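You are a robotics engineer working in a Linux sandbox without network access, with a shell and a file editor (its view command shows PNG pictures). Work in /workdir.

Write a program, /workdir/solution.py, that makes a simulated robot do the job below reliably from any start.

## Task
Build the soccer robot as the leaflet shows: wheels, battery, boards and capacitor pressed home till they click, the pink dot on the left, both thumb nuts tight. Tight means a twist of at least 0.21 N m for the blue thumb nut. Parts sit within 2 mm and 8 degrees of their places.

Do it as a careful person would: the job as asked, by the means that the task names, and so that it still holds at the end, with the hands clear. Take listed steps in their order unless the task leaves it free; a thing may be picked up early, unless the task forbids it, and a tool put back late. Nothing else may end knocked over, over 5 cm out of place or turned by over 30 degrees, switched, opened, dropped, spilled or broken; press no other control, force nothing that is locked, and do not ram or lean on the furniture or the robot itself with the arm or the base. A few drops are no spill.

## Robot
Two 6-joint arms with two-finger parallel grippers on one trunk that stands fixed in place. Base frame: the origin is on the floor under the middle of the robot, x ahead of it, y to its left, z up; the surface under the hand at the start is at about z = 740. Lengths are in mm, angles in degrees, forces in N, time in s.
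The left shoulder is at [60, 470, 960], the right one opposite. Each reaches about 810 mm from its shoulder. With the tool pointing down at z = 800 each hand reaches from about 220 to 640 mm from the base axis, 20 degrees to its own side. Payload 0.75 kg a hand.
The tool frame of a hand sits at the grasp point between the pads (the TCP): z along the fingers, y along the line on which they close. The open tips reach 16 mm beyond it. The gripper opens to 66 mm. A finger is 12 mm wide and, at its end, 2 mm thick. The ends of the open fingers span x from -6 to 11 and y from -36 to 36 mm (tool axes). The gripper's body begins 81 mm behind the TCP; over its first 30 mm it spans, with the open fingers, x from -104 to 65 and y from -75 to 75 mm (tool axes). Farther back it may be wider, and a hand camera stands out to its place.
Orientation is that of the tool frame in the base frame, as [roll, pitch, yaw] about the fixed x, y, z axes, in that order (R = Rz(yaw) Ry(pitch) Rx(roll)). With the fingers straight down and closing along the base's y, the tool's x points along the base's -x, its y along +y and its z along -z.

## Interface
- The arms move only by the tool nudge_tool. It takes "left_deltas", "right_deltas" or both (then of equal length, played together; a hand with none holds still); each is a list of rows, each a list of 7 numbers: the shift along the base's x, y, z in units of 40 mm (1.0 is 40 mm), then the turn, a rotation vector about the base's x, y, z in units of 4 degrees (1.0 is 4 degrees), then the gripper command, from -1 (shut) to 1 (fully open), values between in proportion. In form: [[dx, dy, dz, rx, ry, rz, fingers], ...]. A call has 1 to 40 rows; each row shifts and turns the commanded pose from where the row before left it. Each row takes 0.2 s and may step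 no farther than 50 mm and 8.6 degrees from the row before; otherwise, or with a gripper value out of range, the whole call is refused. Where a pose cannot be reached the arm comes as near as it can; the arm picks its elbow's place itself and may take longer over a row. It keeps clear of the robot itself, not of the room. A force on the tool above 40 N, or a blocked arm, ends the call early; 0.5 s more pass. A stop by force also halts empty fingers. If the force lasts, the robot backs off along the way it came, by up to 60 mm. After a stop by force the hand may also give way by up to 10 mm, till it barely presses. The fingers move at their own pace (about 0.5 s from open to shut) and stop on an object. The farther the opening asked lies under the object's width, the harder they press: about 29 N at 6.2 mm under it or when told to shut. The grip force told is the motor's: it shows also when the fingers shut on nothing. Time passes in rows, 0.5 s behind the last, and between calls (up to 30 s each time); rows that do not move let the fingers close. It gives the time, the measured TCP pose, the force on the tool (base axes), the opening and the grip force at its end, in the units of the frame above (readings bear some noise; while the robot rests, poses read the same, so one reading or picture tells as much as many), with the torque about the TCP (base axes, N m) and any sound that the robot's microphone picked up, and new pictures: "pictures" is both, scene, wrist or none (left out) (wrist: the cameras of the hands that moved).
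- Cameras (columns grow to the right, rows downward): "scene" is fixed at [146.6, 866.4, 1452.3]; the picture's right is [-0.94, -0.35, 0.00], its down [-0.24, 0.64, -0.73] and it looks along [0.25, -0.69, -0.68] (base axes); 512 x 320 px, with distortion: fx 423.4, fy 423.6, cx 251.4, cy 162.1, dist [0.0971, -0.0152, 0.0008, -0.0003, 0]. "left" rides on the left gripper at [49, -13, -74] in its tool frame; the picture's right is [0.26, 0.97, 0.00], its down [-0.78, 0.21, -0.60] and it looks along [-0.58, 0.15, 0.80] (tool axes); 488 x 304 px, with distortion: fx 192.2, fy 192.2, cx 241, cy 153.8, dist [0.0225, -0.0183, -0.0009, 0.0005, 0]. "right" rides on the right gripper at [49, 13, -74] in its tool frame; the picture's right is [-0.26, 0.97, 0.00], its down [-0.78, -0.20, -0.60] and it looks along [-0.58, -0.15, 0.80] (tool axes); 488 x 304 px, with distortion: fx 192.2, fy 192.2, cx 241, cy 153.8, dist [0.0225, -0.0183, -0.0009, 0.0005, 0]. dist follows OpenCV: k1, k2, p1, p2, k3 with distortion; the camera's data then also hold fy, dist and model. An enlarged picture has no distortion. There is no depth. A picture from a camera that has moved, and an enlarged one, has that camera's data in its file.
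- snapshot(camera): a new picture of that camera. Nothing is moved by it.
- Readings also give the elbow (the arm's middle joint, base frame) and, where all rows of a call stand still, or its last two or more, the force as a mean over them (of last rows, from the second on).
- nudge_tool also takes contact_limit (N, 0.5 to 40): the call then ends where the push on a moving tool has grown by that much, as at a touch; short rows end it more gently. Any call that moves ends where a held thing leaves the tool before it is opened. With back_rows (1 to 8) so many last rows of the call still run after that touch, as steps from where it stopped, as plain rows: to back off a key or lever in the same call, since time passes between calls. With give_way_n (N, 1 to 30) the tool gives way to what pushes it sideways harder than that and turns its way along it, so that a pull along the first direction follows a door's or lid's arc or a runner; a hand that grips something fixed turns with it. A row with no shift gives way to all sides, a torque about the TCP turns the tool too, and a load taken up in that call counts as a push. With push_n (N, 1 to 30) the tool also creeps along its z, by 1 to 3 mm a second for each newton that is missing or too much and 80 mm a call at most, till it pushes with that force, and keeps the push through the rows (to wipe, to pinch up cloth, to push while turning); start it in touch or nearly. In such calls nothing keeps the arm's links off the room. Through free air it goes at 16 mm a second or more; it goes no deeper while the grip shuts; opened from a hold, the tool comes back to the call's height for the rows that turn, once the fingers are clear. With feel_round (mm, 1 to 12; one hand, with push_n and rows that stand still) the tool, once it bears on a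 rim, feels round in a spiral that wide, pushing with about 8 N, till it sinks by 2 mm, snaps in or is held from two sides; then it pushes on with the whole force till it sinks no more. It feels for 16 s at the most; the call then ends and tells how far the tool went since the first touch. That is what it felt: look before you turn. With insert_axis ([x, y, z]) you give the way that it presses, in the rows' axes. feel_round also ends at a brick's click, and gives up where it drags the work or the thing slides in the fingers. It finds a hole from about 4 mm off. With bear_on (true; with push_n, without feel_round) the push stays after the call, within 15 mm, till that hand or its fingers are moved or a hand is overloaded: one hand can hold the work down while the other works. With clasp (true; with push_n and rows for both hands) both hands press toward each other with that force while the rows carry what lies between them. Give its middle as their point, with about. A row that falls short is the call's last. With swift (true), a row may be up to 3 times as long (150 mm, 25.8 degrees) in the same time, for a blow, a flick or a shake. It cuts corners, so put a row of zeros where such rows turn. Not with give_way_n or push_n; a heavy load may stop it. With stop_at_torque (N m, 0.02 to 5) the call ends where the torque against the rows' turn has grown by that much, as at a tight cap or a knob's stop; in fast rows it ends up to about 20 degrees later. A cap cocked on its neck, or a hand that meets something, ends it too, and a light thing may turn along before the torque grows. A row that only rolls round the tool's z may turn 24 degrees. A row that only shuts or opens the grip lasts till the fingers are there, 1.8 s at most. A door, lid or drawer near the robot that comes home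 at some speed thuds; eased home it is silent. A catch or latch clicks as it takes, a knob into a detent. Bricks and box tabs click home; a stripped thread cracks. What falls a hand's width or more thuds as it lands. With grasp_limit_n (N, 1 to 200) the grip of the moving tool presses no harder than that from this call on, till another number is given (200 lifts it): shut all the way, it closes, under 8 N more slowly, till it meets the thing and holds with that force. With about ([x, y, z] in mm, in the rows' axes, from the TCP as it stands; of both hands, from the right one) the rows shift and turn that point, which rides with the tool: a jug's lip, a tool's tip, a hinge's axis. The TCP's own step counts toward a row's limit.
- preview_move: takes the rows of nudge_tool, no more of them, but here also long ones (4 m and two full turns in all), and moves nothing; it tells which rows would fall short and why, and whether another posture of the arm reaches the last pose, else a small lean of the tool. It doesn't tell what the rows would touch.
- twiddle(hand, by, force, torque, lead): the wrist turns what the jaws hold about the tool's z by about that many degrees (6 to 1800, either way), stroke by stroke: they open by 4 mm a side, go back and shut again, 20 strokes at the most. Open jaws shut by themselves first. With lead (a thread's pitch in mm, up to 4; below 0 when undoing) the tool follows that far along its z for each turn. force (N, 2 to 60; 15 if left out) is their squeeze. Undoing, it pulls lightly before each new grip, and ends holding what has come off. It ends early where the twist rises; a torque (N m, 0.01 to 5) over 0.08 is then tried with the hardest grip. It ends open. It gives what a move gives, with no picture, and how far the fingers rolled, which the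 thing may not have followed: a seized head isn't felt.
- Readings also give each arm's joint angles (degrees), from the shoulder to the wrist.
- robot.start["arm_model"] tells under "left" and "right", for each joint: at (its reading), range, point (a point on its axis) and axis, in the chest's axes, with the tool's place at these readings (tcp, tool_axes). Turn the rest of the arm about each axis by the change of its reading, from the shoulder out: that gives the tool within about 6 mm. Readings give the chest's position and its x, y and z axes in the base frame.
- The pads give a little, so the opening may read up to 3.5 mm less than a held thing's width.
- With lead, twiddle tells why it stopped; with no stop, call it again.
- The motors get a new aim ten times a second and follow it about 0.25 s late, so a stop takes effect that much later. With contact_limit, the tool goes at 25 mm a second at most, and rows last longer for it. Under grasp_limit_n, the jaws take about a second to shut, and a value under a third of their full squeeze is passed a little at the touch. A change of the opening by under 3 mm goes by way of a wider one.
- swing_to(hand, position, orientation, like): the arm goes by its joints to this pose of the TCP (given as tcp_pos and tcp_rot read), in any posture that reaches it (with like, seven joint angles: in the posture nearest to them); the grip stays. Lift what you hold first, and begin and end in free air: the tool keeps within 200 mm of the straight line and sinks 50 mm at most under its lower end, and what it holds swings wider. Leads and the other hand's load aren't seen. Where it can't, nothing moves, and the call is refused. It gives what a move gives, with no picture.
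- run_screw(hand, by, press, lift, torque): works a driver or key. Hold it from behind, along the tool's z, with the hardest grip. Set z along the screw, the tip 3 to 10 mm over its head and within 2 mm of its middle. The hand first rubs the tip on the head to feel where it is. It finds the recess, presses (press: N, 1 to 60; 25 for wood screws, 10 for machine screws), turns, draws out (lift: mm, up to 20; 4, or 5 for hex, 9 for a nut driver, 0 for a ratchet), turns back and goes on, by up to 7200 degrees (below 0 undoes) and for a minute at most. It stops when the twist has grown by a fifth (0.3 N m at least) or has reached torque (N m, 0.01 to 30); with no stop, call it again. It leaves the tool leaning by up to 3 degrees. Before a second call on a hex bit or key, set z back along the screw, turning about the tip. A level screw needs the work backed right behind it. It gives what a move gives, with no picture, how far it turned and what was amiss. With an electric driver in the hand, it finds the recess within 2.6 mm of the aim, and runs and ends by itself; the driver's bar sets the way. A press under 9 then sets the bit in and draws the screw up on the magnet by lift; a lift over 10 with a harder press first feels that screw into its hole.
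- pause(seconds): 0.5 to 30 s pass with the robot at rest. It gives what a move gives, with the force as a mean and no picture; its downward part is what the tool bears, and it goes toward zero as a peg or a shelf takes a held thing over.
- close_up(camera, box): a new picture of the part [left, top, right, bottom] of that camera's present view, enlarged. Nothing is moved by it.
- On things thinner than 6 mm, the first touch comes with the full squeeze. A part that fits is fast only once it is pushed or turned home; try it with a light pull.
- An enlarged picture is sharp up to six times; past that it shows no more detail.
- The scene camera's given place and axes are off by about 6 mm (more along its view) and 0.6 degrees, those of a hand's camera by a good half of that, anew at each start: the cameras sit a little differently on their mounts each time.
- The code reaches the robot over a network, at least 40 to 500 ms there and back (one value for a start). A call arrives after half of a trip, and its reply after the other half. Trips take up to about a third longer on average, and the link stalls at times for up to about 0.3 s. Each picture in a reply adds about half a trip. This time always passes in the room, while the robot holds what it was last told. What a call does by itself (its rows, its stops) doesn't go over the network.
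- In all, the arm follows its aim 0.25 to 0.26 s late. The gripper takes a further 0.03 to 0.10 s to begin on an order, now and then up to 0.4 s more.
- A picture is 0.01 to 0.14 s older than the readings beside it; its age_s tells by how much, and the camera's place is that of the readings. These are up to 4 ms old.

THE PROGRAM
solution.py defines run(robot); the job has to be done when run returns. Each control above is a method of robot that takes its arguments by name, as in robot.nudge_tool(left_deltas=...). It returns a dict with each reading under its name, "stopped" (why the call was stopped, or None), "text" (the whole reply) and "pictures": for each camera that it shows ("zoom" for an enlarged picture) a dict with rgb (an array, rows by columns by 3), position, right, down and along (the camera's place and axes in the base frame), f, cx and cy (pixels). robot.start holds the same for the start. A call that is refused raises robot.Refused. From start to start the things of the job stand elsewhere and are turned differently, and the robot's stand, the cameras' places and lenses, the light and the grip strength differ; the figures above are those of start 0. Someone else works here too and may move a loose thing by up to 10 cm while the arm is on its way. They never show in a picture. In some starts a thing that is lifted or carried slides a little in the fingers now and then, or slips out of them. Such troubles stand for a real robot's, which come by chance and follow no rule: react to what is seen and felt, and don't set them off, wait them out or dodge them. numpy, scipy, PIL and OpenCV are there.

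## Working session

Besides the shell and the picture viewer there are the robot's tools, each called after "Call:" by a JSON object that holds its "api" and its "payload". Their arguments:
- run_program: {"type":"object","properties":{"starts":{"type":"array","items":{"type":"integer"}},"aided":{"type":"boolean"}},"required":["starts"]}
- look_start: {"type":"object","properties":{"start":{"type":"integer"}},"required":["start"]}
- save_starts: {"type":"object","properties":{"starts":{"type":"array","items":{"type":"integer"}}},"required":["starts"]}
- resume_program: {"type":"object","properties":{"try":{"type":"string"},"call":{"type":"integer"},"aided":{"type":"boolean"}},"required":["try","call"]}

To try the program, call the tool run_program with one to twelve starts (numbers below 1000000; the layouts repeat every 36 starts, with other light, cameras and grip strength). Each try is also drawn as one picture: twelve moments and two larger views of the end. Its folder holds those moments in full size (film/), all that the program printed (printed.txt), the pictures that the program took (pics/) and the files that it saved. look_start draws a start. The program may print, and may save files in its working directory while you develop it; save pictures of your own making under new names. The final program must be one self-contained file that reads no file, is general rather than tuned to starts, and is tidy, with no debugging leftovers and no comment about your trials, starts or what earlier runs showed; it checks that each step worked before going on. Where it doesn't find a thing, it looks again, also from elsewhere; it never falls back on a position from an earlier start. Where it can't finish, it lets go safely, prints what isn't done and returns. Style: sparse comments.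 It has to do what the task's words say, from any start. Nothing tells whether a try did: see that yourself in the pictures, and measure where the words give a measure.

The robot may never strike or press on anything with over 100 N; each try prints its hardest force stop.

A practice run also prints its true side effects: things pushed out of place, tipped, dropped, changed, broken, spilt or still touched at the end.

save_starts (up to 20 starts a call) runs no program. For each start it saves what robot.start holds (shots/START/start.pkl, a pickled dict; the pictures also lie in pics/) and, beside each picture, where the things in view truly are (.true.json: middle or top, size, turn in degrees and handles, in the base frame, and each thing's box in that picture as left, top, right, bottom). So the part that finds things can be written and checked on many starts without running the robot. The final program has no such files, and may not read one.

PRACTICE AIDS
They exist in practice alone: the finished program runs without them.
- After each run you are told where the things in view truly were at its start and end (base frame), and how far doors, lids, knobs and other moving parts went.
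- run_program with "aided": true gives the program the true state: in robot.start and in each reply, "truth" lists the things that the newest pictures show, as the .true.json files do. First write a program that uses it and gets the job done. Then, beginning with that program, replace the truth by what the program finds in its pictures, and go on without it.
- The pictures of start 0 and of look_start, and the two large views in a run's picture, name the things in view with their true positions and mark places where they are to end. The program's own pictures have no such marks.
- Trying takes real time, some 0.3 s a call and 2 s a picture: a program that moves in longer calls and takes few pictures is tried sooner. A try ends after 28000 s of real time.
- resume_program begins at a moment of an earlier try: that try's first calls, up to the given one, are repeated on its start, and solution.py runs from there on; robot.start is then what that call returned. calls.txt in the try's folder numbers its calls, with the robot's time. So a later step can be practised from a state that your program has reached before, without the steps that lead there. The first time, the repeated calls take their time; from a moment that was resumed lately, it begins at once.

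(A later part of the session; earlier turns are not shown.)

```bash
cd /workdir; cat dev/arm.py; cat dev/parts.py
```

```text
# ---------------------------------------------------------------- one arm

# Spread of the small shifts (mm) and turns (degrees) by which each joint and the camera may differ from the readings.
ERRORS = np.array([[.5, .5, .5, .1, .1, .7], [.5, .5, .5, .1, .7, .1], [.7, .7, .7, .1, .7, .1], [.7, .7, .7, .15, .15, 3],
                   [.7, 1.5, .7, .25, 3, .15], [.7, .7, .5, .25, .25, 3], [.3, .3, .3, .35, .35, .35]])
STIFFNESS = np.array([3.6, 4.2, 5., 1.5, 1.8, 1.2])
# What the command has to lead the joints by, as first guess and spread: each joint's sag, each joint's friction,
# the growth of both with the shoulder's load, and the offset (mm) of the commanded point.
LEADS = np.array([[0, -1.6, -.5, 0, -.08, 0, .12, 1.25, .3, .08, .12, .1, -1.5, .7, 0, 0, 0],
                  [.08, .3, .15, .1, .1, .1, .05, .25, .1, .05, .06, .05, .4, .3, .8, .8, .8]])


def without_shoulder(J, way):
    """The joint turns that come nearest to a wanted move of the tool, above all across the way, while the shoulder rests."""
    weights = 0.6 * np.eye(6)
    weights[:3, :3] = np.eye(3) - 0.6 * np.outer(way, way)
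    A = weights @ J * (np.arange(6) != 1)
    return np.linalg.solve(A.T @ A + 0.01 * np.eye(6), A.T @ weights)


class Arm:
    """Moves one arm to true poses, allowing for its errors and for the friction in its joints."""

    def __init__(self, robot, side):
        self.robot, self.side = robot, side
        self.errors = np.zeros((7, 6))
        self.leads, self.doubt = LEADS[0].copy(), np.diag(LEADS[1] ** 2)
        self.grip, self.held, self.hold, self.way_out, self.heard = 1., None, None, None, ''
        self.take(robot.start)
        self.cmd, self.adrift = self.q, True
        pic = robot.start['pictures'][side]
        self.lens = pic['f'], pic['cx'], pic['cy']
        given = View(pic).read
        self.nominal = pose((48.55, -13 if side == 'left' else 13, -74.25), self.read[:3, :3].T @ given[:3, :3])
        self.shift = (self.read @ self.nominal - given)[:3, 3]
        self.mount = self.nominal

    def take(self, reply):
        side = self.side
        self.reply = reply
        self.read = pose(reply[side + '_tcp_pos'], Rot.from_euler('xyz', reply[side + '_tcp_rot'], degrees=True).as_matrix())
        joints = np.delete(reply[side + '_joint angles'], 2) * SIGNS[side]
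        q = ik(side, self.read)
        self.q = q if np.abs(q - joints).max() < 1.5 else joints
        self.width = float(reply[side + '_grip_width'])
        self.force = np.array(reply[side + '_force'], float)
        self.heard += ' '.join(line for line in reply.get('text', '').splitlines() if line.startswith('heard'))
        trace('reply', self, reply)

    def frames(self, q):
        """The frame before each joint and, last, the true pose of the tool."""
        out = [pose(SHOULDER[self.side])]
        for a, axis, link, e in zip(q, AXES, LINKS, self.errors):
            out.append(out[-1] @ pose(e[:3], turn(e[3:])) @ spin(axis, a) @ pose(link))
        return out

    def true(self, q):
        return self.frames(q)[-1]

    @property
    def T(self):
        return self.true(self.q)

    @property
    def camera(self):
        """The camera's pose in the tool frame."""
        return pose(self.errors[6, :3], turn(self.errors[6, 3:])) @ self.mount

    @property
    def offsets(self):
        return (self.errors[:6, 3:] * AXES).sum(1)

    def aim(self, G):
        """The joint readings at which the tool truly is at G."""
        q = ik(self.side, G) - self.offsets
        if np.isnan(q).any():
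            return q
        for _ in range(3):
            T, J = self.true(q), jacobian(self.side, q + self.offsets)
            miss = np.r_[G[:3, 3] - T[:3, 3], rotvec(G[:3, :3] @ T[:3, :3].T)]
            q = q + np.linalg.solve(J.T @ J + 0.003 * np.eye(6), J.T @ miss)
        return q

    def terms(self, q, way):
        points, _, T = chain(self.side, q)
        out = np.linalg.norm((np.vstack([points[2:4], T[:3, 3]]) - points[0])[:, :2], axis=1)
        load = np.eye(6)[1] * (out @ (0.3, 0.4, 0.3) / 400 - 1.2)
        return np.c_[np.eye(6), np.eye(6) * way, load, load * way, np.linalg.pinv(jacobian(self.side, q), 1e-3)[:, :3]]

    def band(self, q):
        """How far the command has to lead each joint to move it down (first row) or up."""
        return np.sort([self.terms(q, way) @ self.leads for way in (-1, 1)], axis=0)

    def learn(self, start, moved):
        """Refine the leads by the joints that were driven to the end of the last move."""
        sure = (np.sign(moved) * (self.q - start) > (.15, .25, .6, .4, .5, .4)) & (np.abs(moved) > 0.07)
        self.doubt += np.diag((LEADS[1] / np.where(np.arange(len(self.leads)) < 6, 4, 25)) ** 2)
        for row, lead, noise in zip(self.terms(self.q, np.sign(moved))[sure], (self.cmd - self.q)[sure], np.array([.07, .2, .25, .2, .22, .2])[sure]):
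            miss = lead - row @ self.leads
            gain = self.doubt @ row / (row @ self.doubt @ row + noise ** 2 * (1 + row[-3:] @ row[-3:]) + miss ** 2 / 3)
            self.leads += gain * miss
            self.doubt -= np.outer(gain, row @ self.doubt)

    def anchor(self):
        """Make the commanded pose known: rows only ever shift it."""
        self.leads[-3:] = self.doubt[-3:] = self.doubt[:, -3:] = 0
        self.doubt[-3:, -3:] = np.diag(LEADS[1, -3:] ** 2)
        q = self.q + self.band(self.q).mean(0)
        T = fk(self.side, q)
        self.take(self.robot.swing_to(hand=self.side, position=T[:3, 3].tolist(), like=np.insert(q * SIGNS[self.side], 2, 0).tolist(),
                                      orientation=Rot.from_matrix(T[:3, :3]).as_euler('xyz', degrees=True).tolist()))
        self.cmd, self.adrift = q, False

    def send(self, commands, **options):
        """Run rows through these joint commands."""
        rows, last = [], fk(self.side, self.cmd)
        for c in commands:
            T = fk(self.side, c)
            step = np.r_[(T[:3, 3] - last[:3, 3]) / 40, rotvec(T[:3, :3] @ last[:3, :3].T) / 4]
            n = max(1, int(np.ceil(max(np.linalg.norm(step[:3]) / 1.2, np.linalg.norm(step[3:]) / 2.1))))
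            rows += [[*map(float, step / n), float(self.grip)]] * n
            last = T
        for k in range(0, len(rows), 40):
            self.take(self.robot.nudge_tool(**{self.side + '_deltas': rows[k:k + 40]}, **options))
            if 'out of reach' in self.reply['text']:
                self.reply['stopped'] = 'out of reach'
            if self.reply['stopped']:
                self.cmd, self.adrift = self.q, True
                return self.reply
        self.cmd = np.array(commands[-1])
        return self.reply

    def follow(self, path, free=True, **options):
        """Lead the joints through these readings. In free air, learn from where they end."""
        commands, start, q, lead = [], self.q, self.q, self.cmd - self.q
        for goal in path:
            low, high = self.band(goal)
            fresh = np.clip(lead + 15 * (goal - q), low, high)
            if np.abs(fresh - lead).max() > 0.7 and len(path) > 1:
                commands.append(q + fresh)
            commands.append(goal + fresh)
            moved, q, lead = goal - q, goal, fresh
        self.send(commands + commands[-1:], **options)
        trace('joints', self, start, path, commands, free)
        if free and not self.adrift:
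            self.learn(start if len(path) < 4 else np.array(path[-4]), moved)
        return self.reply

    def line(self, G, pace=15., **options):
        """Move the tool straight to G, by about pace mm a row."""
        T = self.T
        shift, twist = G[:3, 3] - T[:3, 3], rotvec(G[:3, :3] @ T[:3, :3].T)
        n = max(1, int(np.ceil(max(np.linalg.norm(shift), 4 * np.linalg.norm(twist)) / pace)))
        path = [self.aim(pose(T[:3, 3] + s * shift, turn(s * twist) @ T[:3, :3])) for s in np.arange(1, n + 1) / n]
        if np.isnan(path).any():
            raise Trouble('a straight move leaves the reach of the arm')
        return self.follow(path, **options)

    def leverage(self, q, point):
        """How one degree of each joint moves a point of the tool, and turns it."""
        J = jacobian(self.side, q + self.offsets)
        J[:3] += np.radians(np.cross(J[3:].T, self.T[:3, :3] @ point)).T
        return J

    def creep(self, G, point, way, pace=5., **options):
        """A short step along the way to G. The other joints stand in where the shoulder would have to turn round."""
        q, step = self.aim(G), self.miss(G, point)[:3]
        if np.isnan(q).any():
            raise Trouble('a short step leaves the reach of the arm')
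        least = self.q[1] + 0.06 * np.sign(self.cmd[1] - self.q[1] - self.band(self.q)[:, 1].mean())
        if (q[1] - least) * (least - self.q[1]) < 0:
            J = self.leverage(q, point)
            lost = J[:, 1] * (q[1] - least)
            extra = without_shoulder(J, way) @ lost
            lost -= J @ extra
            if abs(lost[:3] @ way) < 0.2 * abs(step @ way) + 0.4 and np.linalg.norm(np.cross(lost[:3], way)) < 0.4 and np.linalg.norm(lost[3:]) < 1.5:
                q += extra + np.eye(6)[1] * (least - q[1])
        return self.follow(np.linspace(self.q, q, int(np.linalg.norm(step) / pace) + 2)[1:], **options)

    def rock(self, G, point, way, radius):
        """Bear on toward G while a point of the tool circles across the way."""
        q, across = self.aim(G), np.linalg.svd(way[None])[2][1:]
        circle = np.vstack([polygon(0.6 * radius, 7), polygon(radius, 9), [[0, 0]]]) @ across
        return self.follow(q + circle @ without_shoulder(self.leverage(q, point), way)[:, :3].T, free=False)

    def miss(self, G, point=(0, 0, 0)):
        """Shift of a point of the tool, and turn, from here to G."""
        T = self.T
        return np.r_[apply(G, point) - apply(T, point), rotvec(G[:3, :3] @ T[:3, :3].T)]

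    def settle(self, G, within=0.6, point=(0, 0, 0), tries=4, **options):
        for _ in range(tries):
            miss = self.miss(G, point)
            if np.linalg.norm(miss[:3]) < within and np.linalg.norm(miss[3:]) < 0.7:
                break
            self.line(G, **options)

    def push(self, G, force, point=(0, 0, 0), rows=2):
        """Aim at G and bear on with this force, acting at a point of the tool."""
        q = self.aim(G)
        joints, axes, T = chain(self.side, q)
        torque = np.cross(axes, apply(T, point) - joints) @ force / 1000
        low, high = self.band(q)
        goal = q + (low + high) / 2 + (high - low) / 2 * np.clip(2 * torque, -1, 1) + torque / STIFFNESS
        return self.send([*np.linspace(self.cmd, goal, rows + 1)[1:], goal])

    def relax(self):
        return self.send([self.q + self.band(self.q).mean(0)] * 2)

    def fingers(self, width, **options):
        self.grip = float(np.clip(width / 33 - 1, -1, 1))
        return self.send([self.cmd], **options)

    def view(self, pic):
        view = View(pic)
        view.arm, view.width = self, self.width
        view.q = ik(self.side, pose(self.shift) @ view.read @ inv(self.nominal))
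        if not np.abs(view.q - self.q).max() < 3:
            view.q = self.q
        return self.place(view)

    def place(self, view):
        view.tool = self.true(view.q)
        view.T = view.tool @ self.camera
        return view

    def zoom(self, box):
        return self.view(self.robot.close_up(camera=self.side, box=[float(b) for b in box])['pictures']['zoom'])

    def panorama(self):
        """The camera's whole view, put together from four enlarged pictures."""
        tiles = [[self.zoom((x, y, x + 244, y + 152)) for x in (0, 244)] for y in (0, 152)]
        view = tiles[0][0]

        def scaled(tile, corner):
            k = view.f / tile.f
            return cv2.warpAffine(tile.rgb, np.c_[k * np.eye(2), view.c - corner * view.size - k * tile.c], tuple(view.size.tolist()),
                                  flags=cv2.INTER_CUBIC, borderMode=cv2.BORDER_REPLICATE)
        view.rgb = joined(*(joined(*(scaled(t, (i, j)) for i, t in enumerate(row)), 1) for j, row in enumerate(tiles)), 0).clip(0, 255).astype(np.uint8)
        view.size = np.array(view.rgb.shape[1::-1])
        return view

    def look(self, points):
        """An enlarged picture that takes in these points, as far as the camera sees them."""
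        f, *c = self.lens
        p = apply(inv(self.T @ self.camera), points)
        uv = np.clip(p[:, :2] / np.maximum(p[:, 2:], 20) * f + c, 0, (487, 303))
        half = np.array([1.6, 1]) * np.clip((np.ptp(uv, axis=0) / (3.2, 2)).max() + 2, 26, 151)
        mid = np.clip((uv.min(0) + uv.max(0)) / 2, half, (487, 303) - half)
        return self.zoom(np.r_[mid - half, mid + half])


def carried(R, lever):
    """What a small shift and turn along the axes R does to a point that lies lever away."""
    return np.block([[R, np.radians(np.cross(np.eye(3), -lever)) @ R], [np.zeros((3, 3)), R]])


def calibrate(arms, sights, chassis, guess):
    """Fit the arms' errors and the chassis's pose to all sights of the chassis; gives that pose."""
    mid = KINDS['chassis'].shape.mid
    prior = 1 / np.r_[np.tile(ERRORS.ravel(), len(arms)), 60, 60, .7, .03, .03, 30] ** 2
    for _ in range(3):
        centre = apply(chassis, mid)
        x = np.r_[np.ravel([a.errors for a in arms]), centre - apply(guess, mid), rotvec(chassis[:3, :3] @ guess[:3, :3].T)]
        H, g = np.diag(prior), -prior * x
        for arm, q, seen, cov in sights:
            frames = arm.frames(q)
            camera = frames[-1] @ arm.camera
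            T = camera @ seen
            miss = np.r_[apply(T, mid) - centre, rotvec(T[:3, :3] @ chassis[:3, :3].T)]
            moves = [carried(F[:3, :3], centre - F[:3, 3]) for F in frames]
            J = np.zeros((6, len(x)))
            k = 42 * arms.index(arm)
            J[:, k:k + 42], J[:, -6:] = np.hstack(moves), -np.eye(6)
            W = np.linalg.inv(3 * cov + moves[-1] @ np.diag(np.repeat([.2, .08], 3) ** 2) @ moves[-1].T)
            W = W / (1 + miss @ W @ miss / 40 * (_ > 0))
            H, g = H + J.T @ W @ J, g - J.T @ W @ miss
        step = np.linalg.solve(H, g)
        for k, arm in enumerate(arms):
            arm.errors += step[42 * k:42 * k + 42].reshape(7, 6)
        chassis = nudged(chassis, step[-6:], centre)
    return chassis


# ---------------------------------------------------------------- the parts, each in a frame of its own (mm)

TABLE = 740.
PLATE = 34.5
CRADLES = (45, -45, 125, -125)
RODS = ((5, 66), (5, -66))
ROD_TOP = 95.
DECK_TOP = 30.5
NUT_SEAT = DECK_TOP + 48
TIP, PAD = 15.6, 3.
SOCKETS = {'red': (50, 26, 20.3), 'blue': (50, -28, 14.3), 'capacitor': (-44, 26, 8.3)}


def polygon(r, n, phase=0.):
    a = np.radians(np.arange(n) * 360 / n + phase)
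    return np.c_[r * np.cos(a), r * np.sin(a)]


def wall(s, a, b, at, thick, height, T=EYE):
    """A black wall from x=a to b with its inner face at y=at and a lead-in along its top."""
    section = ((at, 0), (at + thick, 0), (at + thick, height), (at + 0.75 * thick, height), (at, height - 1.9))
    s.hull([(x, y, z) for x in (a, b) for y, z in section], 'black', T)


def chassis_shape():
    s = Shape()
    half = [(-73, 50), (-20.3, 86.9), (0, 90), (18, 88), (34, 83), (83, 34), (88, 18)]
    s.prism(half + [(90, 0)] + [(x, -y) for x, y in half], -4, 0, 'plate', edges=False)
    for a in CRADLES:
        T = spin(Z, a - 90)
        s.box(-8, 8, 29.2, 80.6, 0, 0.5, 'mat', T)
        wall(s, -7, 7, 29.2, -2.6, 17.5, T)
        for k in (1, -1):
            for u in (36.5, 73.5):
                wall(s, u - 3.4, u + 3.4, k * 13.1, k * 2.6, 17.4, spin(Z, a))
            wall(s, k * 5.2, k * 12.8, 80.6, 2.6, 15.2, T)
    wall(s, -15.9, 15.9, 27.7, -2.6, 8.7, spin(Z, 90))
    for k in (1, -1):
        wall(s, -35.8, -27.7, k * 13.35, k * 2.6, 8.5)
        wall(s, -68.3, -60.2, k * 13.35, k * 2.6, 8.5)
        wall(s, k * 4.6, k * 15.9, 68.3, 2.6, 8.7, spin(Z, 90))
    for x, y in RODS:
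        s.prism(polygon(6.95, 6), 0, 26.5, 'brass', pose((x, y, 0)))
        s.cyl(3, 26.5, ROD_TOP - 1.5, 'steel', pose((x, y, 0)), 's')
    s.prism(polygon(5.15, 6), 0, 26.5, 'brass', pose((70, 0, 0)))
    return s.done()


def deck_shape():
    s = Shape()
    a = np.linspace(-1, 1, 41) * np.arccos(-66 / 82)
    rim = np.c_[82 * np.cos(a), 82 * np.sin(a)]
    s.prism(rim, -4, 0, 'green', edges=False)
    s.segs += [np.c_[rim[[i - 1, i]], [0, 0]] for i in range(len(rim))]
    pocket = pose((5, 0, 0))
    wall(s, -19, 19, 35.3, 2.7, 11, pocket)
    for k in (1, -1):
        s.dot(3.4, 5, 66 * k, 0, 'hole')
        wall(s, k * 6.5, k * 19, -35.3, -2.7, 11, pocket)
        for j in (1, -1):
            wall(s, j * 15.1, j * 35.3, 16.3, 2.7, 11, pocket @ spin(Z, 90 * k))
    s.box(-2, 12, -45, -40.2, 0, 9.9, 'yellow')
    for x, y, half in SOCKETS.values():
        T = spin(Z, -90, (x, y, 0))
        wall(s, -half - 2.6, half + 2.6, 3.3, 2.6, 8.7, T)
        for k in (1, -1):
            wall(s, k * 3.2, k * (half + 2.6), -3.3, -2.6, 8.7, T)
            wall(s, -3.3, 3.3, k * half, k * 2.6, 8.7, pose((x, y, 0)))
    s.box(-54, -30, -36.2, -11.8, 0, 2, 'steel', edges=False)
    for k in range(-3, 4):
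        s.box(-54, -30, -24.85 + 3.8 * k, -23.15 + 3.8 * k, 2, 16, 'steel', edges=abs(k) == 3)
    for x, y, a, b in ((69, 14, 3, 6), (70, -12, 4, 4), (31, 59, 5, 3), (-25.5, 51.5, 4.5, 4.5), (-27.8, 4.5, 6, 3.5),
                       (-29, -51, 3, 5), (30, -58, 4, 4)):
        s.box(x - a, x + a, y - b, y + b, 0, 1.2, 'mat')
    return s.done()


def finger_points(width, k):
    return [(x, k * (width / 2 + y), z) for xs, ys, z in (((-1.05, 8.75), (-0.08, 1.94), TIP), ((-20, 21.1), (4.92, 24.7), -42))
            for x in xs for y in ys]


@lru_cache(64)
def fingers_shape(width):
    s = Shape()
    for k in (1, -1):
        s.hull(finger_points(width, k), 'finger')
        s.cyl(9.5, 5.5, 27, 'finger', spin(X, -90 * k, (21.2, k * width / 2, -56.7)), '')
        s.hull([(x, k * (width / 2 + y), z) for x, z in ((-20, -42), (21.1, -42), (-27, -62), (26, -50), (-22, -85), (26, -85))
                for y in (5.5, 27)], 'finger', edges=False)
    return s.done()


def motor_shape():
    s = Shape()
    s.cyl(12.25, 0, 4, 'black')
    s.cyl(12.3, 4, 10.4, 'steel', edges='s')
    s.cyl(12.45, 10.4, 23.8, 'yellow')
    s.cyl(12.3, 23.8, 31, 'steel', edges='s')
    s.cyl(12.5, 31, 50, 'steel', edges='ts')
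    s.cyl(4, 50, 57, 'brass')
    s.cyl(2, 57, 68, 'steel', edges='s')
    return s.done()


def wheel_shape():
    s = Shape()
    s.hull([(x, y, 8 + k * h) for r, h in ((24.8, 3), (11, 5.5)) for x, y in polygon(r, 16) for k in (1, -1)], 'yellow', edges=False)
    for a in np.arange(16) * 22.5:
        T = spin(Z, a) @ spin(X, 90, (20.1, 0, 8))
        s.cyl(7.8, -0.75, 0.75, 'black', T)
        s.cyl(5.4, -1.85, 1.85, 'black', T, 'bt')
        s.box(11.15, 16, -1.6, 1.6, 2.4, 13.6, 'black', spin(Z, a))
    for z in (2, 14):
        s.dot(2, 0, 0, z, 'hole')
    return s.done()


def solenoid_shape():
    s = Shape()
    s.box(-20, 20, -13, 13, 0, 24, 'steel')
    s.box(-32.3, -29.4, -25.8, 25.8, 3, 21, 'red')
    s.cyl(3, -29.4, -20, 'steel', spin(Y, 90, (0, 0, 12)), 's')
    return s.done()


def battery_shape():
    s = Shape()
    s.box(-16, 16, -35, 35, 0, 26, 'orange')
    s.box(-6, 6, -40.3, -35, 0.2, 19.8, 'yellow')
    return s.done()


def plug_shape(half, edges):
    s = Shape()
    s.box(-3, 3, -half, half, 0, 12, 'black', edges=edges)
    s.box(-5, -3, -2.8, 2.8, 0, 10, 'black', edges=edges)
    return s


def board_shape(colour):
    half = 24 if colour == 'red' else 18
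    s = plug_shape(half - 4, False)
    s.box(-3, 3, 4 - half, half - 4, 9, 12, 'black')
    s.box(-0.8, 0.8, -half, half, 12, 48, colour)
    if colour == 'red':
        for y in (-16.5, -5.5, 5.5, 16.5):
            s.box(-3, -0.8, y - 4.5, y + 4.5, 28.3, 39.2, 'black')
        s.box(-3.8, -0.8, -16, 16, 18.7, 22.8, 'steel')
    else:
        s.box(-2.2, -0.8, 1.2, 14, 24.7, 37.3, 'black')
        s.box(-3.4, -0.8, -15.1, -3.1, 20.6, 38.3, 'steel')
    return s.done()


def capacitor_shape(with_plug=True):
    s = plug_shape(8, with_plug)
    s.cyl(11, 12, 15, 'black', edges='bs')
    s.cyl(10.8, 15, 43.5, 'black', edges='s')
    s.cyl(9.5, 43.5, 45, 'black', edges='')
    s.dot(8.6, 0, 0, 45, 'steel')
    return s.done()


def spacer_shape():
    s = Shape()
    s.cyl(9, 0.1, 39.9, 'nylon', edges='s')
    for z, out in ((0, -1), (40, 1)):
        s.dot(9, 0, 0, z - 0.1 * out, 'white')
        s.dot(3.5, 0, 0, z, 'hole')
    return s.done()


def bar_shape():
    s = Shape()
    s.box(-22, 22, -82, 82, 0, 8, 'black')
    for y, r, colour in ((34, 13, 'pink'), (0, 15, 'yellow'), (-34, 13, 'lime')):
        s.dot(r, 0, y, 8, colour)
    return s.done()


def nut_shape():
    s = Shape()
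    s.cyl(7, 0.1, 5, 'blue', edges='')
    s.cyl(13.8, 5.1, 13.9, 'blue', edges='s')
    for r, z in ((13.8, 13.9), (13.8, 5.1), (7, 0.1)):
        s.dot(r, 0, 0, z, 'sheen' if z > 1 else 'nylon')
    for z in (0, 14):
        s.dot(3.2, 0, 0, z, 'hole')
    return s.done()


def fan(centre, axis, width, past, cost=0., step=10):
    """Grips that close along axis on centre, coming from all round, with the tips going past the centre."""
    out = []
    for a in range(0, 360, step):
        z = turn(axis * a) @ (-Z if abs(axis[2]) < 0.5 else X)
        for y in (axis, -axis):
            x = np.cross(y, z)
            out.append((pose(centre + (past - TIP) * z - PAD * x, np.c_[x, y, z]), width, cost))
    return out


def resting(shape, R):
    """The pose, turned by R, in which the shape lies on z = 0 with its middle over the origin."""
    low = (np.vstack(shape.corners) @ R[2]).min()
    return pose((*-(R @ shape.mid)[:2], -low), R)


UP, OVER, SIDE = (0, 0, 0), (180, 0, 0), (0, 90, 0)
RESTS = {'motor': [UP, SIDE], 'wheel': [UP, OVER], 'battery': [UP, OVER, SIDE, (0, -90, 0)], 'spacer': [UP, SIDE],
         'capacitor': [UP, SIDE], 'red': [UP, (0, 93, 0), (0, -93, 0)], 'blue': [UP, (0, 93, 0), (0, -93, 0)], 'nut': [UP, OVER], 'bar': [UP, OVER]}
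PARKINGS = {'motor': [(0, 4), (1, 6)], 'spacer': [(0, 4), (1, 8)], 'capacitor': [(0, 9)], 'red': [], 'blue': [], 'deck': [(0, 7)]}


class Kind:
    """A sort of part: its shape, its grips (tool poses in its frame) and the turns that leave it the same."""

    def __init__(self, name, shape, grips=(), turns=1, ends_alike=False):
        self.name, self.shape, self.round = name, shape, turns > 1
        self.points = shape.surface(2.5)
        self.bounds = Shape()
        self.bounds.box(*np.c_[shape.lo, shape.hi].ravel(), 'any')
        self.bounds.done()
        self.lead = 12.5 if name == 'motor' else shape.mid[2] - shape.lo[2]
        self.grips, self.widths, self.costs = (np.array([g[k] for g in grips]) for k in range(3))
        self.same = np.array([spin(Z, a) for a in np.arange(turns) * 360 / turns])
        self.rests = [resting(shape, turn(v)) for v in RESTS.get(name, [(0, 0, 0)])]
        self.parkings = [(self.rests[k], cost) for k, cost in PARKINGS.get(name, [(0, 4)])]
        if ends_alike:
            self.same = np.vstack([self.same, self.same @ spin(X, 180, 2 * shape.mid)])


def fans(axis, width, *spots, step=10):
    return [g for *centre, past, cost in spots for g in fan(centre, axis, width, past, cost, step)]


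def board_grips(half):
    return (fans(X, 1.6, (0, 0, 38, 8, 0), (0, 0, 43, 4.5, 1)) + fans(X, 1.6, *((0, k * (half - 7), 42, 5, 1.5) for k in (1, -1)), step=5) +
            fans(Y, 2 * half, (0, 0, 37, 7, 0.5), (0, 0, 43, 5, 1), (0, 0, 19, 5, 1.2)) + fans(Y, 2 * half - 8, (0, 0, 6, 4, 1.5)))


KINDS = {k.name: k for k in (
    Kind('chassis', chassis_shape()),
    Kind('solenoid', solenoid_shape(), fans(Y, 26, (0, 0, 14, 8, 0), (0, 0, 18, 5, .8), (13, 0, 14, 6, 1.2), (-12, 0, 14, 6, 1.2), (0, 0, 7, 5, 1)) +
         fans(Z, 24, (0, 0, 12, 6, 1), (12, 0, 12, 5, 1.4)) + fans(X, 52.3, (-6.15, 0, 13, 6, 1.5))),
    Kind('motor', motor_shape(), fans(Y, 25, (0, 0, 25.5, 7, 0), (0, 0, 25.5, 3.5, 1.5), (0, 0, 20, 7, .6), (0, 0, 31, 7, .6),
                                      (0, 0, 31, 3.5, 2), (0, 0, 7, 6, 1.2), (0, 0, 44, 6, 1.2)), 60),
    Kind('wheel', wheel_shape(), fans(Y, 55.5, (0, 0, 8, 5.5, 0), (0, 0, 9, 4, .6)) + fans(Z, 16, (19, 0, 8, 8, 2.5), (21, 0, 8, 5, 3)), 60),
    Kind('deck', deck_shape(), fans(X, 38, (5, 25, 6.5, 4, 0), (5, -25, 6.5, 4, 0)) + fans(X, 24, (-42, -24, 10, 6, 1)) +
         fans(Y, 24.4, (-42, -24, 10, 6, 1)) + [g for x, y, half in SOCKETS.values() for g in fans(Y, 2 * half + 5.2, (x, y, 5.5, 3, 2))] +
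         fans(Z, 4, *((x, y, -2, 6, 2) for x, y in polygon(68, 12, 15)), step=30)),
    Kind('battery', battery_shape(), fans(X, 32, *((0, y, 16, 8 - abs(y) / 14, min(abs(y) / 12, 1.2)) for y in (0, 8, -8, 28, -28))) +
         fans(Z, 26, *((0, y, 13, 8, 1) for y in (0, 24, -24)))),
    Kind('capacitor', capacitor_shape(), [g for a in range(0, 180, 15) for g in fans(turn(Z * a) @ Y, 22, (0, 0, 36, 7, 0), (0, 0, 20, 6, .7), step=15)]),
    Kind('blue', board_shape('blue'), board_grips(18)),
    Kind('red', board_shape('red'), board_grips(24)),
    Kind('spacer', spacer_shape(), fans(Y, 18, (0, 0, 32, 7, 0), (0, 0, 20, 7, 0), (0, 0, 8, 7, 0)), 36, True),
    Kind('bar', bar_shape(), fans(X, 44, *((0, y, 4, 6, abs(y) / 25) for y in (0, 25, -25, 48, -48))) + fans(Z, 8, *((0, y, 4, 8, 2) for y in (50, -50)), step=30)),
    Kind('nut', nut_shape(), fans(Y, 28, (0, 0, 9.5, 4.5, 0), (0, 0, 9.5, 2.5, 2)), 36))}
CAN = capacitor_shape(False)
```

```bash
cd /workdir; cat sm tl lg; for s in 46 47; do echo == $s; grep -n -B6 -A3 "no free way" runs/042_start$s/log.txt | cut -c1-190 | head -40; done
```

```text
#!/bin/bash
# sm RUN: one-line story
cd /workdir; grep "WAY\|TROUBLE\|SAVED\|refound\|relocated\|studied\|HEMMED\|route" runs/$1/log.txt | awk '{ if ($2=="WAY") printf "%s:%s%s%s(%s) ", $1, substr($3,1,3), toupper(substr($4,1,1)), ($6=="True"?"":($6=="False"?"-park":"-hand")), $5; else if ($2=="SAVED") printf "[ok %s %s]\n", $3, $5; else { $1=$1; printf "\n   %s\n", substr($0,1,110) } }' | grep -v '^$' | head -${2:-45}
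#!/bin/bash
# tl RUN t0 t1 [drop]
cd /workdir; awk -v a=$2 -v b=$3 '$1+0>=a && $1+0<=b' runs/$1/log.txt | grep -v "${4:-xxxx}" | tr -s ' ' | sed 's/\[ /[/g; s/-0\. /0 /g; s/0\. /0 /g; s/ moved//' | cut -c1-${W:-150}
#!/bin/bash
# lg RUN [pattern to drop]
cd /workdir; grep -v "${2:-sight\|find\|calib}" runs/$1*/log.txt | tr -s ' ' | sed 's/\[ /[/g; s/-0\. /0 /g; s/0\. /0 /g' | cut -c1-${W:-170}
== 46
356-601 news [-0.3  1.1  0.4 -0.5  0.5  0.2] 3.6 [-0.   0.1  0.1 -0.2  0.2 -0. ]
357-601 aim [-0.2  0.1  0.  -0.1  0.1 -0.6] [0.2 0.3 0.5 1.  0.9 0.3]
358-601 left 10.8 [-0.2  0.1  0.  -0.1  0.1 -0.6] [-14.1  14.1  10.3] 
359-604 TROUBLE the motor does not go in
360-606 WAY motor left 11.5 None right [ 0.8 -0.1 -0.6 -2.4  0.3 32.3]
361-606 route left -6.2 250 38
362:606 TROUBLE no free way for the left arm
363-606 WAY motor left 11.5 None right [ 0.8 -0.1 -0.6 -2.4  0.3 32.3]
364-606 route left -6.2 250 38
365:605.7 ENOUGH TROUBLE no free way for the left arm
== 47
379-518 news [ 1.1 -1.1 -0.   0.8  0.8 -0.1] 4.1 [ 0.  -0.1  0.2  0.6  0.6 -0. ]
380-518 aim [-2.1 -1.4  0.  -0.2 -0.2  0.6] [0.3 0.3 0.5 1.  1.  0.4]
381-518 left 9.5 [-2.1 -1.4  0.  -0.2 -0.2  0.6] [10.9  3.7 10.1] 
382-521 TROUBLE the motor does not go in
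383-522 WAY motor right 11.4 None left [ 0.6  0.5 -0.6 -1.7 -0.9 33.4]
384-522 route right -13.3 250 27
385:522 TROUBLE no free way for the right arm
386-522 WAY motor right 11.4 None left [ 0.6  0.5 -0.6 -1.7 -0.9 33.4]
387-522 route right -13.3 250 27
388:522.0 ENOUGH TROUBLE no free way for the right arm
```

```bash
cd /workdir; grep -n -B22 -A12 "TROUBLE" runs/042_start44/log.txt | cut -c1-200 | head -120
```

```text
268-608 down 13.8 13.0 [ 0.3  1.3  0.   0.2 -0.2 -0. ] [-9.  -7.4  1.3] 
269-609 down 10.5 9.7 [ 0.4  1.3  0.  -0.1 -0.1  0.1] [3.1 2.3 2.6] 
270-610 down 5.0 3.8 [ 1.1  0.5  0.   0.2 -0.2 -0.2] [-12.2  -9.4   1.4] 
271-611 down 1.3 0.1 [ 0.4  1.3  0.   0.2 -0.2 -0.3] [1.8 3.7 2.4] 
272-612 down -2.4 -0.5 [-0.2  0.7 -0.  -0.1 -0.  -0. ] [ 7.6  4.3 11.2] 
273-613 down -4 -0.5 [-0.2  0.6 -0.   0.   0.1 -0. ] [-7.7 -8.   9.2] 
274-613 #133 sight 0.84 moved [ 0.6 -0.   0.2] [-0.3  0.5 -0.3] sd 0.16 
275-613 #134 find 0.80 moved [-0.3 -0.2 -0.1] [-0.2  0.1  0. ] sd 0.93 T496,-65,788 E499,-65,787
276-613 #135 sight 0.70 moved [ 0.4 -0.1 -0.2] [-0.1 -0.1 -0.2] sd 0.27 
277-613 #136 find 0.83 moved [-0.5 -0.3  1.7] [ 0.4 -0.4  0.4] sd 2.15 T496,-65,788 E498,-66,789
278-613 news [-0.5 -0.3  1.7  0.4 -0.4  0.4] 1.7 [-0.3 -0.4  0.6 -0.1  0.  -0.1]
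279-613 aim [-0.7  0.3  0.3  0.1 -0.1  0.2] [0.3 0.4 0.3 1.1 1.1 0.6]
280-613 left -0.3 [-0.7  0.3 -0.   0.1 -0.1  0.2] [-7.7 -8.   9.2] 
281-619 #137 sight 0.76 moved [ 0.4 -0.  -0. ] [-0.  -0.1 -0.3] sd 0.2 
282-619 #138 find 0.82 moved [0.9 0.4 0.2] [ 0.6 -0.6  1.4] sd 2.2 T496,-65,788 E498,-65,789
283-619 after [ 0.9  0.4  0.2  0.6 -0.6  1.4] [0.3 1.  0.7 2.1 2.2 0.7]
284-619 SAVED 16 call 365 min 17 cpu 107 rss 462
285-619 WAY wheel left 4.2 True None [-0.6  0.  -0.8  5.2  0.  19.8]
286-630 #139 find 0.89 moved [-0.2 -0.5 -0.1] [0.2 0.  0. ] sd 0.2 T377,128,748 E378,126,748
287-632 #140 find 0.77 moved [0.1 0.4 0.1] [ 0.1 -0.   0.1] sd 0.14 T377,128,748 E378,126,748
288-637   ~ stopped in row 1 (left hand): the force on the tool passed its limit at 40 N (the readings are from after the stop); the commanded pose is now the measured one
289-637 gripped wheel 13.0 55.5 [-10.    1.4 -12.7   1.7   0.7  -1.4]
290:637 TROUBLE the wheel is not in the grip
291-682 studied wheel 3 0.00 0.81 [ 3.8 -2.6 -0.  -0.2 -0.   0. ]
292-682 WAY wheel left 4.2 True None [ 0.6  0.  -0.8 -5.2  0.  19.8]
293-690 #141 find 0.84 moved [-0.3 -0.3 -0.2] [ 0.1 -0.  -0. ] sd 0.2 T381,125,748 E382,124,748
294-692 #142 find 0.77 moved [0.1 0.4 0.3] [ 0. -0.  0.] sd 0.14 T381,125,748 E382,124,748
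295-701 gripped wheel 54.4 55.5 [-8.9 -5.2 -7.5  0.6 -0.  -1.8]
296-702   ~ stopped in row 4 (left hand): the force on the tool passed its limit at 40 N (the readings are from after the stop); the commanded pose is now the measured one
297:702 TROUBLE the left arm was stopped: stopped in row 4 (left hand): the force on the tool passed its limit at 40 N (the readings are from after the stop); the commanded pose is now the measured on
298-702 WAY wheel left 1.0 True None [ 0.4 -0.5 -0.8 -6.6  8.9 27.3]
299:712 TROUBLE the wheel slipped out
300-717 WAY wheel left 4.2 True None [-0.6  0.  -0.8  5.2  0.  19.8]
301-726 #143 find 0.83 moved [-0.7 -0.3 -0.5] [ 0.1 -0.   0.1] sd 0.18 T287,94,748 E287,93,747
302-727 #144 find 0.78 moved [ 0.2 -0.   0.1] [ 0.1 -0.  -0. ] sd 0.17 T287,94,748 E287,93,747
303-730 gripped wheel 54.4 55.5 [-1.   0.4  0.4  0.   0.1 -0.1]
304-732 #145 find 0.70 moved [ 0.  -0.1  0.6] [-1.6 -0.6 -0.9] sd 0.22 T288,92,792 E288,90,792
305-732 WAY wheel left 1.2 True None [-0.6  0.  -0.8  5.8 -0.1 18.9]
306-744 #146 sight 0.80 moved [ 0.9  0.2 -0.2] [ 0.  -0.  -0.1] sd 0.78 
307-744 #147 find 0.83 moved [-0.1 -0.4 -0.2] [-0.7 -0.3  0.1] sd 0.37 T382,-8,794 E383,-10,794
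308-744 aim [ 10.7 -16.9  -5.    0.7   0.5  -0.8] [0.7 1.4 0.9 0.6 0.7 0.7]
309-753 watch 3 1.6 0.5 1.5 190.0 [-45.5  53.2 -71.4] [-32.6 -86.1 -39. ]
310-754 #148 sight 0.83 moved [ 1.   0.1 -0.2] [ 0.1 -0.1  0. ] sd 0.76 
311-754 #149 find 0.83 moved [-0.  -0.1 -0.1] [-0.2  0.1 -0.1] sd 0.36 T381,-11,794 E382,-13,794
--
541-950 down 2.6 10.7 [-3.1 -3.1  0.7  0.4  1.6  1.7] [18.6  0.2 -5.8] 
542-955 rocked 10.7 [-2.9 -2.9  3.9  0.4  1.3  1.6] [8.2 0.1 0.7] 
543-956 down 2.2 10.6 [-3.7 -3.8  3.2  0.4  1.1  1.5] [-9.4 -4.2  1.9] 
544-956 #251 sight 0.78 moved [ 1.  -0.3  0.1] [-0.2  0.   0. ] sd 1.13 
545-956 #252 find 0.75 moved [-0.1  0.1  0.1] [1.5 1.2 1. ] sd 0.72 T524,-181,786 E526,-181,787
546-956 #253 sight 0.78 moved [-0.4  0.6  0.3] [ 0.1  0.1 -0.2] sd 0.24 
547-956 #254 find 0.77 moved [ 1.5 -1.3  0.5] [-2.4 -1.1 -0.9] sd 0.72 T524,-181,786 E526,-182,787
548-956 news [ 1.5 -1.3  0.5 -1.8 -1.7 -0.9] 3.2 [ 0.1  0.1 -0.1 -1.  -0.8 -0.8]
549-956 aim [-2.2 -1.3  1.8  0.2  0.2  1.5] [0.4 0.8 0.6 0.7 0.5 0.6]
550-956 left 10.6 [-1.9 -1.9  1.9  0.2  0.2  1.5] [-9.4 -4.2  1.9] 
551-958 down 8.1 11.1 [-3.2 -3.3  1.4  0.1  0.8  1.1] [-12.8  -4.1   3.2] 
552-959 down 6.6 11.4 [-3.  -3.   2.4  0.3  1.1  0.7] [-10.6  -2.2   2.6] 
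553-961 down 4.9 11.0 [-3.1 -3.1  2.7  0.3  0.7  1.1] [5.4 0.4 0.3] 
554-965 rocked 10.8 [-4.5 -4.5  0.7  0.2  1.9  1.5] [ 7.7  2.7 -6.1] 
555-967 down 4.3 10.7 [-3.3 -3.3  1.6  0.4  1.6  1.6] [ 5.4  0.6 -6. ] 
556-967 #255 sight 0.76 moved [ 1.  -0.1  0.4] [-0.2  0.   0.1] sd 1.09 
557-967 #256 find 0.74 moved [-0.1 -0.   0.1] [1.1 0.8 0.8] sd 0.72 T526,-180,787 E528,-180,787
558-967 #257 sight 0.78 moved [-0.3  0.4  0.2] [ 0.2  0.1 -0.2] sd 0.22 
559-967 #258 find 0.76 moved [ 1.8 -1.4  0.6] [-2.5 -1.3 -0.8] sd 0.77 T526,-180,787 E528,-181,787
560-967 news [ 1.8 -1.4  0.7 -2.  -1.9 -0.8] 4.1 [ 0.1  0.1 -0.1 -1.2 -1.  -0.9]
561-967 aim [-3.8 -2.4  1.6  1.2  1.2  1.7] [0.4 0.8 0.6 0.6 0.5 0.6]
562-967 left 11.1 [-3.3 -3.3  1.8  1.2  1.2  1.7] [ 5.4  0.6 -6. ] 
563:969.1 ENOUGH TROUBLE the wheel does not go in
```

```bash
cd /workdir; cat dev/sv.py dev/show.py; grep THINGS runs/042_start44/log.txt; ls runs/042_start44 | grep -v "^f[0-9]" ; ./py dev/show.py 042_start44 139 140 141 142 raw
```

```text
exec(open('/workdir/dev/tools.py').read())
import os
def load(n, calibrated=True, run=None):
    run = run or os.environ.get('RUN') or sorted(glob.glob(f'/workdir/runs/*_start{n}/views.pkl'))[-1].split('/')[3][:3]
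    d = pickle.load(open(f'/workdir/runs/{run}_start{n}/views.pkl', 'rb')); s = pickle.load(open(f'/workdir/runs/{run}_start{n}/s{d["n"]:04d}.pkl', 'rb'))
    A = {}
    for side in SIDES:
        a = A[side] = Arm.__new__(Arm); vars(a).update(s['arms'][side]); a.held = None
        if not calibrated: a.errors = 0 * a.errors; a.mount = a.nominal
    views = []
    for r in d['views']:
        im = cv2.imdecode(r['rgb'], 1)
        if run == '030': im = joined(joined(im[:304, :488], im[:304, 488:], 1), joined(im[304:, :488], im[304:, 488:], 1), 0).clip(0, 255).astype(np.uint8)
        v = View(dict(rgb=im, f=r['f'], cx=r['c'][0], cy=r['c'][1], right=X, down=Y, along=Z, position=0 * X))
        v.arm, v.q, v.width = A[r['side']], r['q'], r['width']; views.append(v.arm.place(v))
    return views, s['things'][0][1]['T']
def closeups(n, run='031'):
    d = pickle.load(open(f'/workdir/runs/{run}_start{n}/close.pkl', 'rb')); V, C = load(n, run=run); A = {v.arm.side: v.arm for v in V}; views = []
    s = pickle.load(open(f'/workdir/runs/{run}_start{n}/s{d["n"]:04d}.pkl', 'rb'))
    for r in d['views']:
        v = View(dict(rgb=cv2.imdecode(r['rgb'], 1), f=r['f'], cx=r['c'][0], cy=r['c'][1], right=X, down=Y, along=Z, position=0 * X))
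        v.arm, v.q, v.width = A[r['side']], r['q'], r['width']; views.append(v.arm.place(v))
    return views, [Thing(KINDS[k], t['T']) for k, t in s['things']]
def world_of(run, call=None):
    f = sorted(glob.glob(f'/workdir/runs/{run}/s0*.pkl'))[0] if call is None else f'/workdir/runs/{run}/s{call:04d}.pkl'
    d = pickle.load(open(f, 'rb')); w = World()
    for name, v in d['things']:
        t = Thing(KINDS[name], None); vars(t).update(v); w.things.append(t)
        if name == 'chassis': w.chassis = t
    vars(w).update(d['world']); return w
# show.py RUN n n RUN2 n ... : overlays of fit records -> v/m.png
exec(open('/workdir/dev/tools.py').read())
def shp(n): return KINDS[n].shape if isinstance(n, str) else palm(n[1]) if n[0] == 'palm' else fingers_shape(round(n[1], 1))
def rec(run, n):
    d = pickle.load(open(glob.glob(f'/workdir/runs/{run}*/f{int(n):03d}.pkl')[0] if '_' not in run else f'/workdir/runs/{run}/f{int(n):03d}.pkl', 'rb'))
    v = View(dict(rgb=cv2.imdecode(d['rgb'], 1), f=d['f'], cx=d['c'][0], cy=d['c'][1], right=X, down=Y, along=Z, position=0 * X), d['T'])
    v.tool, v.on_table = d['tool'], d['on_table']
    return v, [(shp(n), T) for n, T in d['things']], [(shp(n), T) for n, T in d['others']], d
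if __name__ == '__main__':
    ims = []; k = 1; raw = False; run = sys.argv[1]
    for n in sys.argv[2:]:
        if n == 'x2': k = 2; continue
        if n == 'raw': raw = not raw; continue
        if '_' in n: run = n; continue
        v, things, others, d = rec(run, n)
        ims.append(overlay(v, [] if raw else things, k, others, '#%s %s %.2f' % (n, d['tag'], d['share'])))
    sheet(ims, min(len(ims), 3 if k == 1 else 2))
163 THINGS chassis 100@460,-110,819 deck 90@534,-297,764 bar 96@309,-364,756 wheel 93@287,93,747 wheel 93@378,126,747 wheel 92@536,233,747 wheel 90@272,202,747 battery 82@591,-460,753 nut 80@360,-51,747 nut 78@379,-203,747 solenoid 76@336,344,752 motor 87@581,-114,774 motor 86@291,-165,774 motor 84@626,269,774 motor 80@400,313,773 red 79@396,-304,767 blue 77@396,-380,767 spacer 86@306,-114,760 spacer 80@334,281,760 capacitor 62@497,-417,762 clutter 6360
calls.txt
film
film.png
joints.pkl
log.txt
pics
printed.txt
s0122.pkl
s0180.pkl
s0219.pkl
s0260.pkl
s0312.pkl
s0365.pkl
s0437.pkl
solution.py
views.pkl
```

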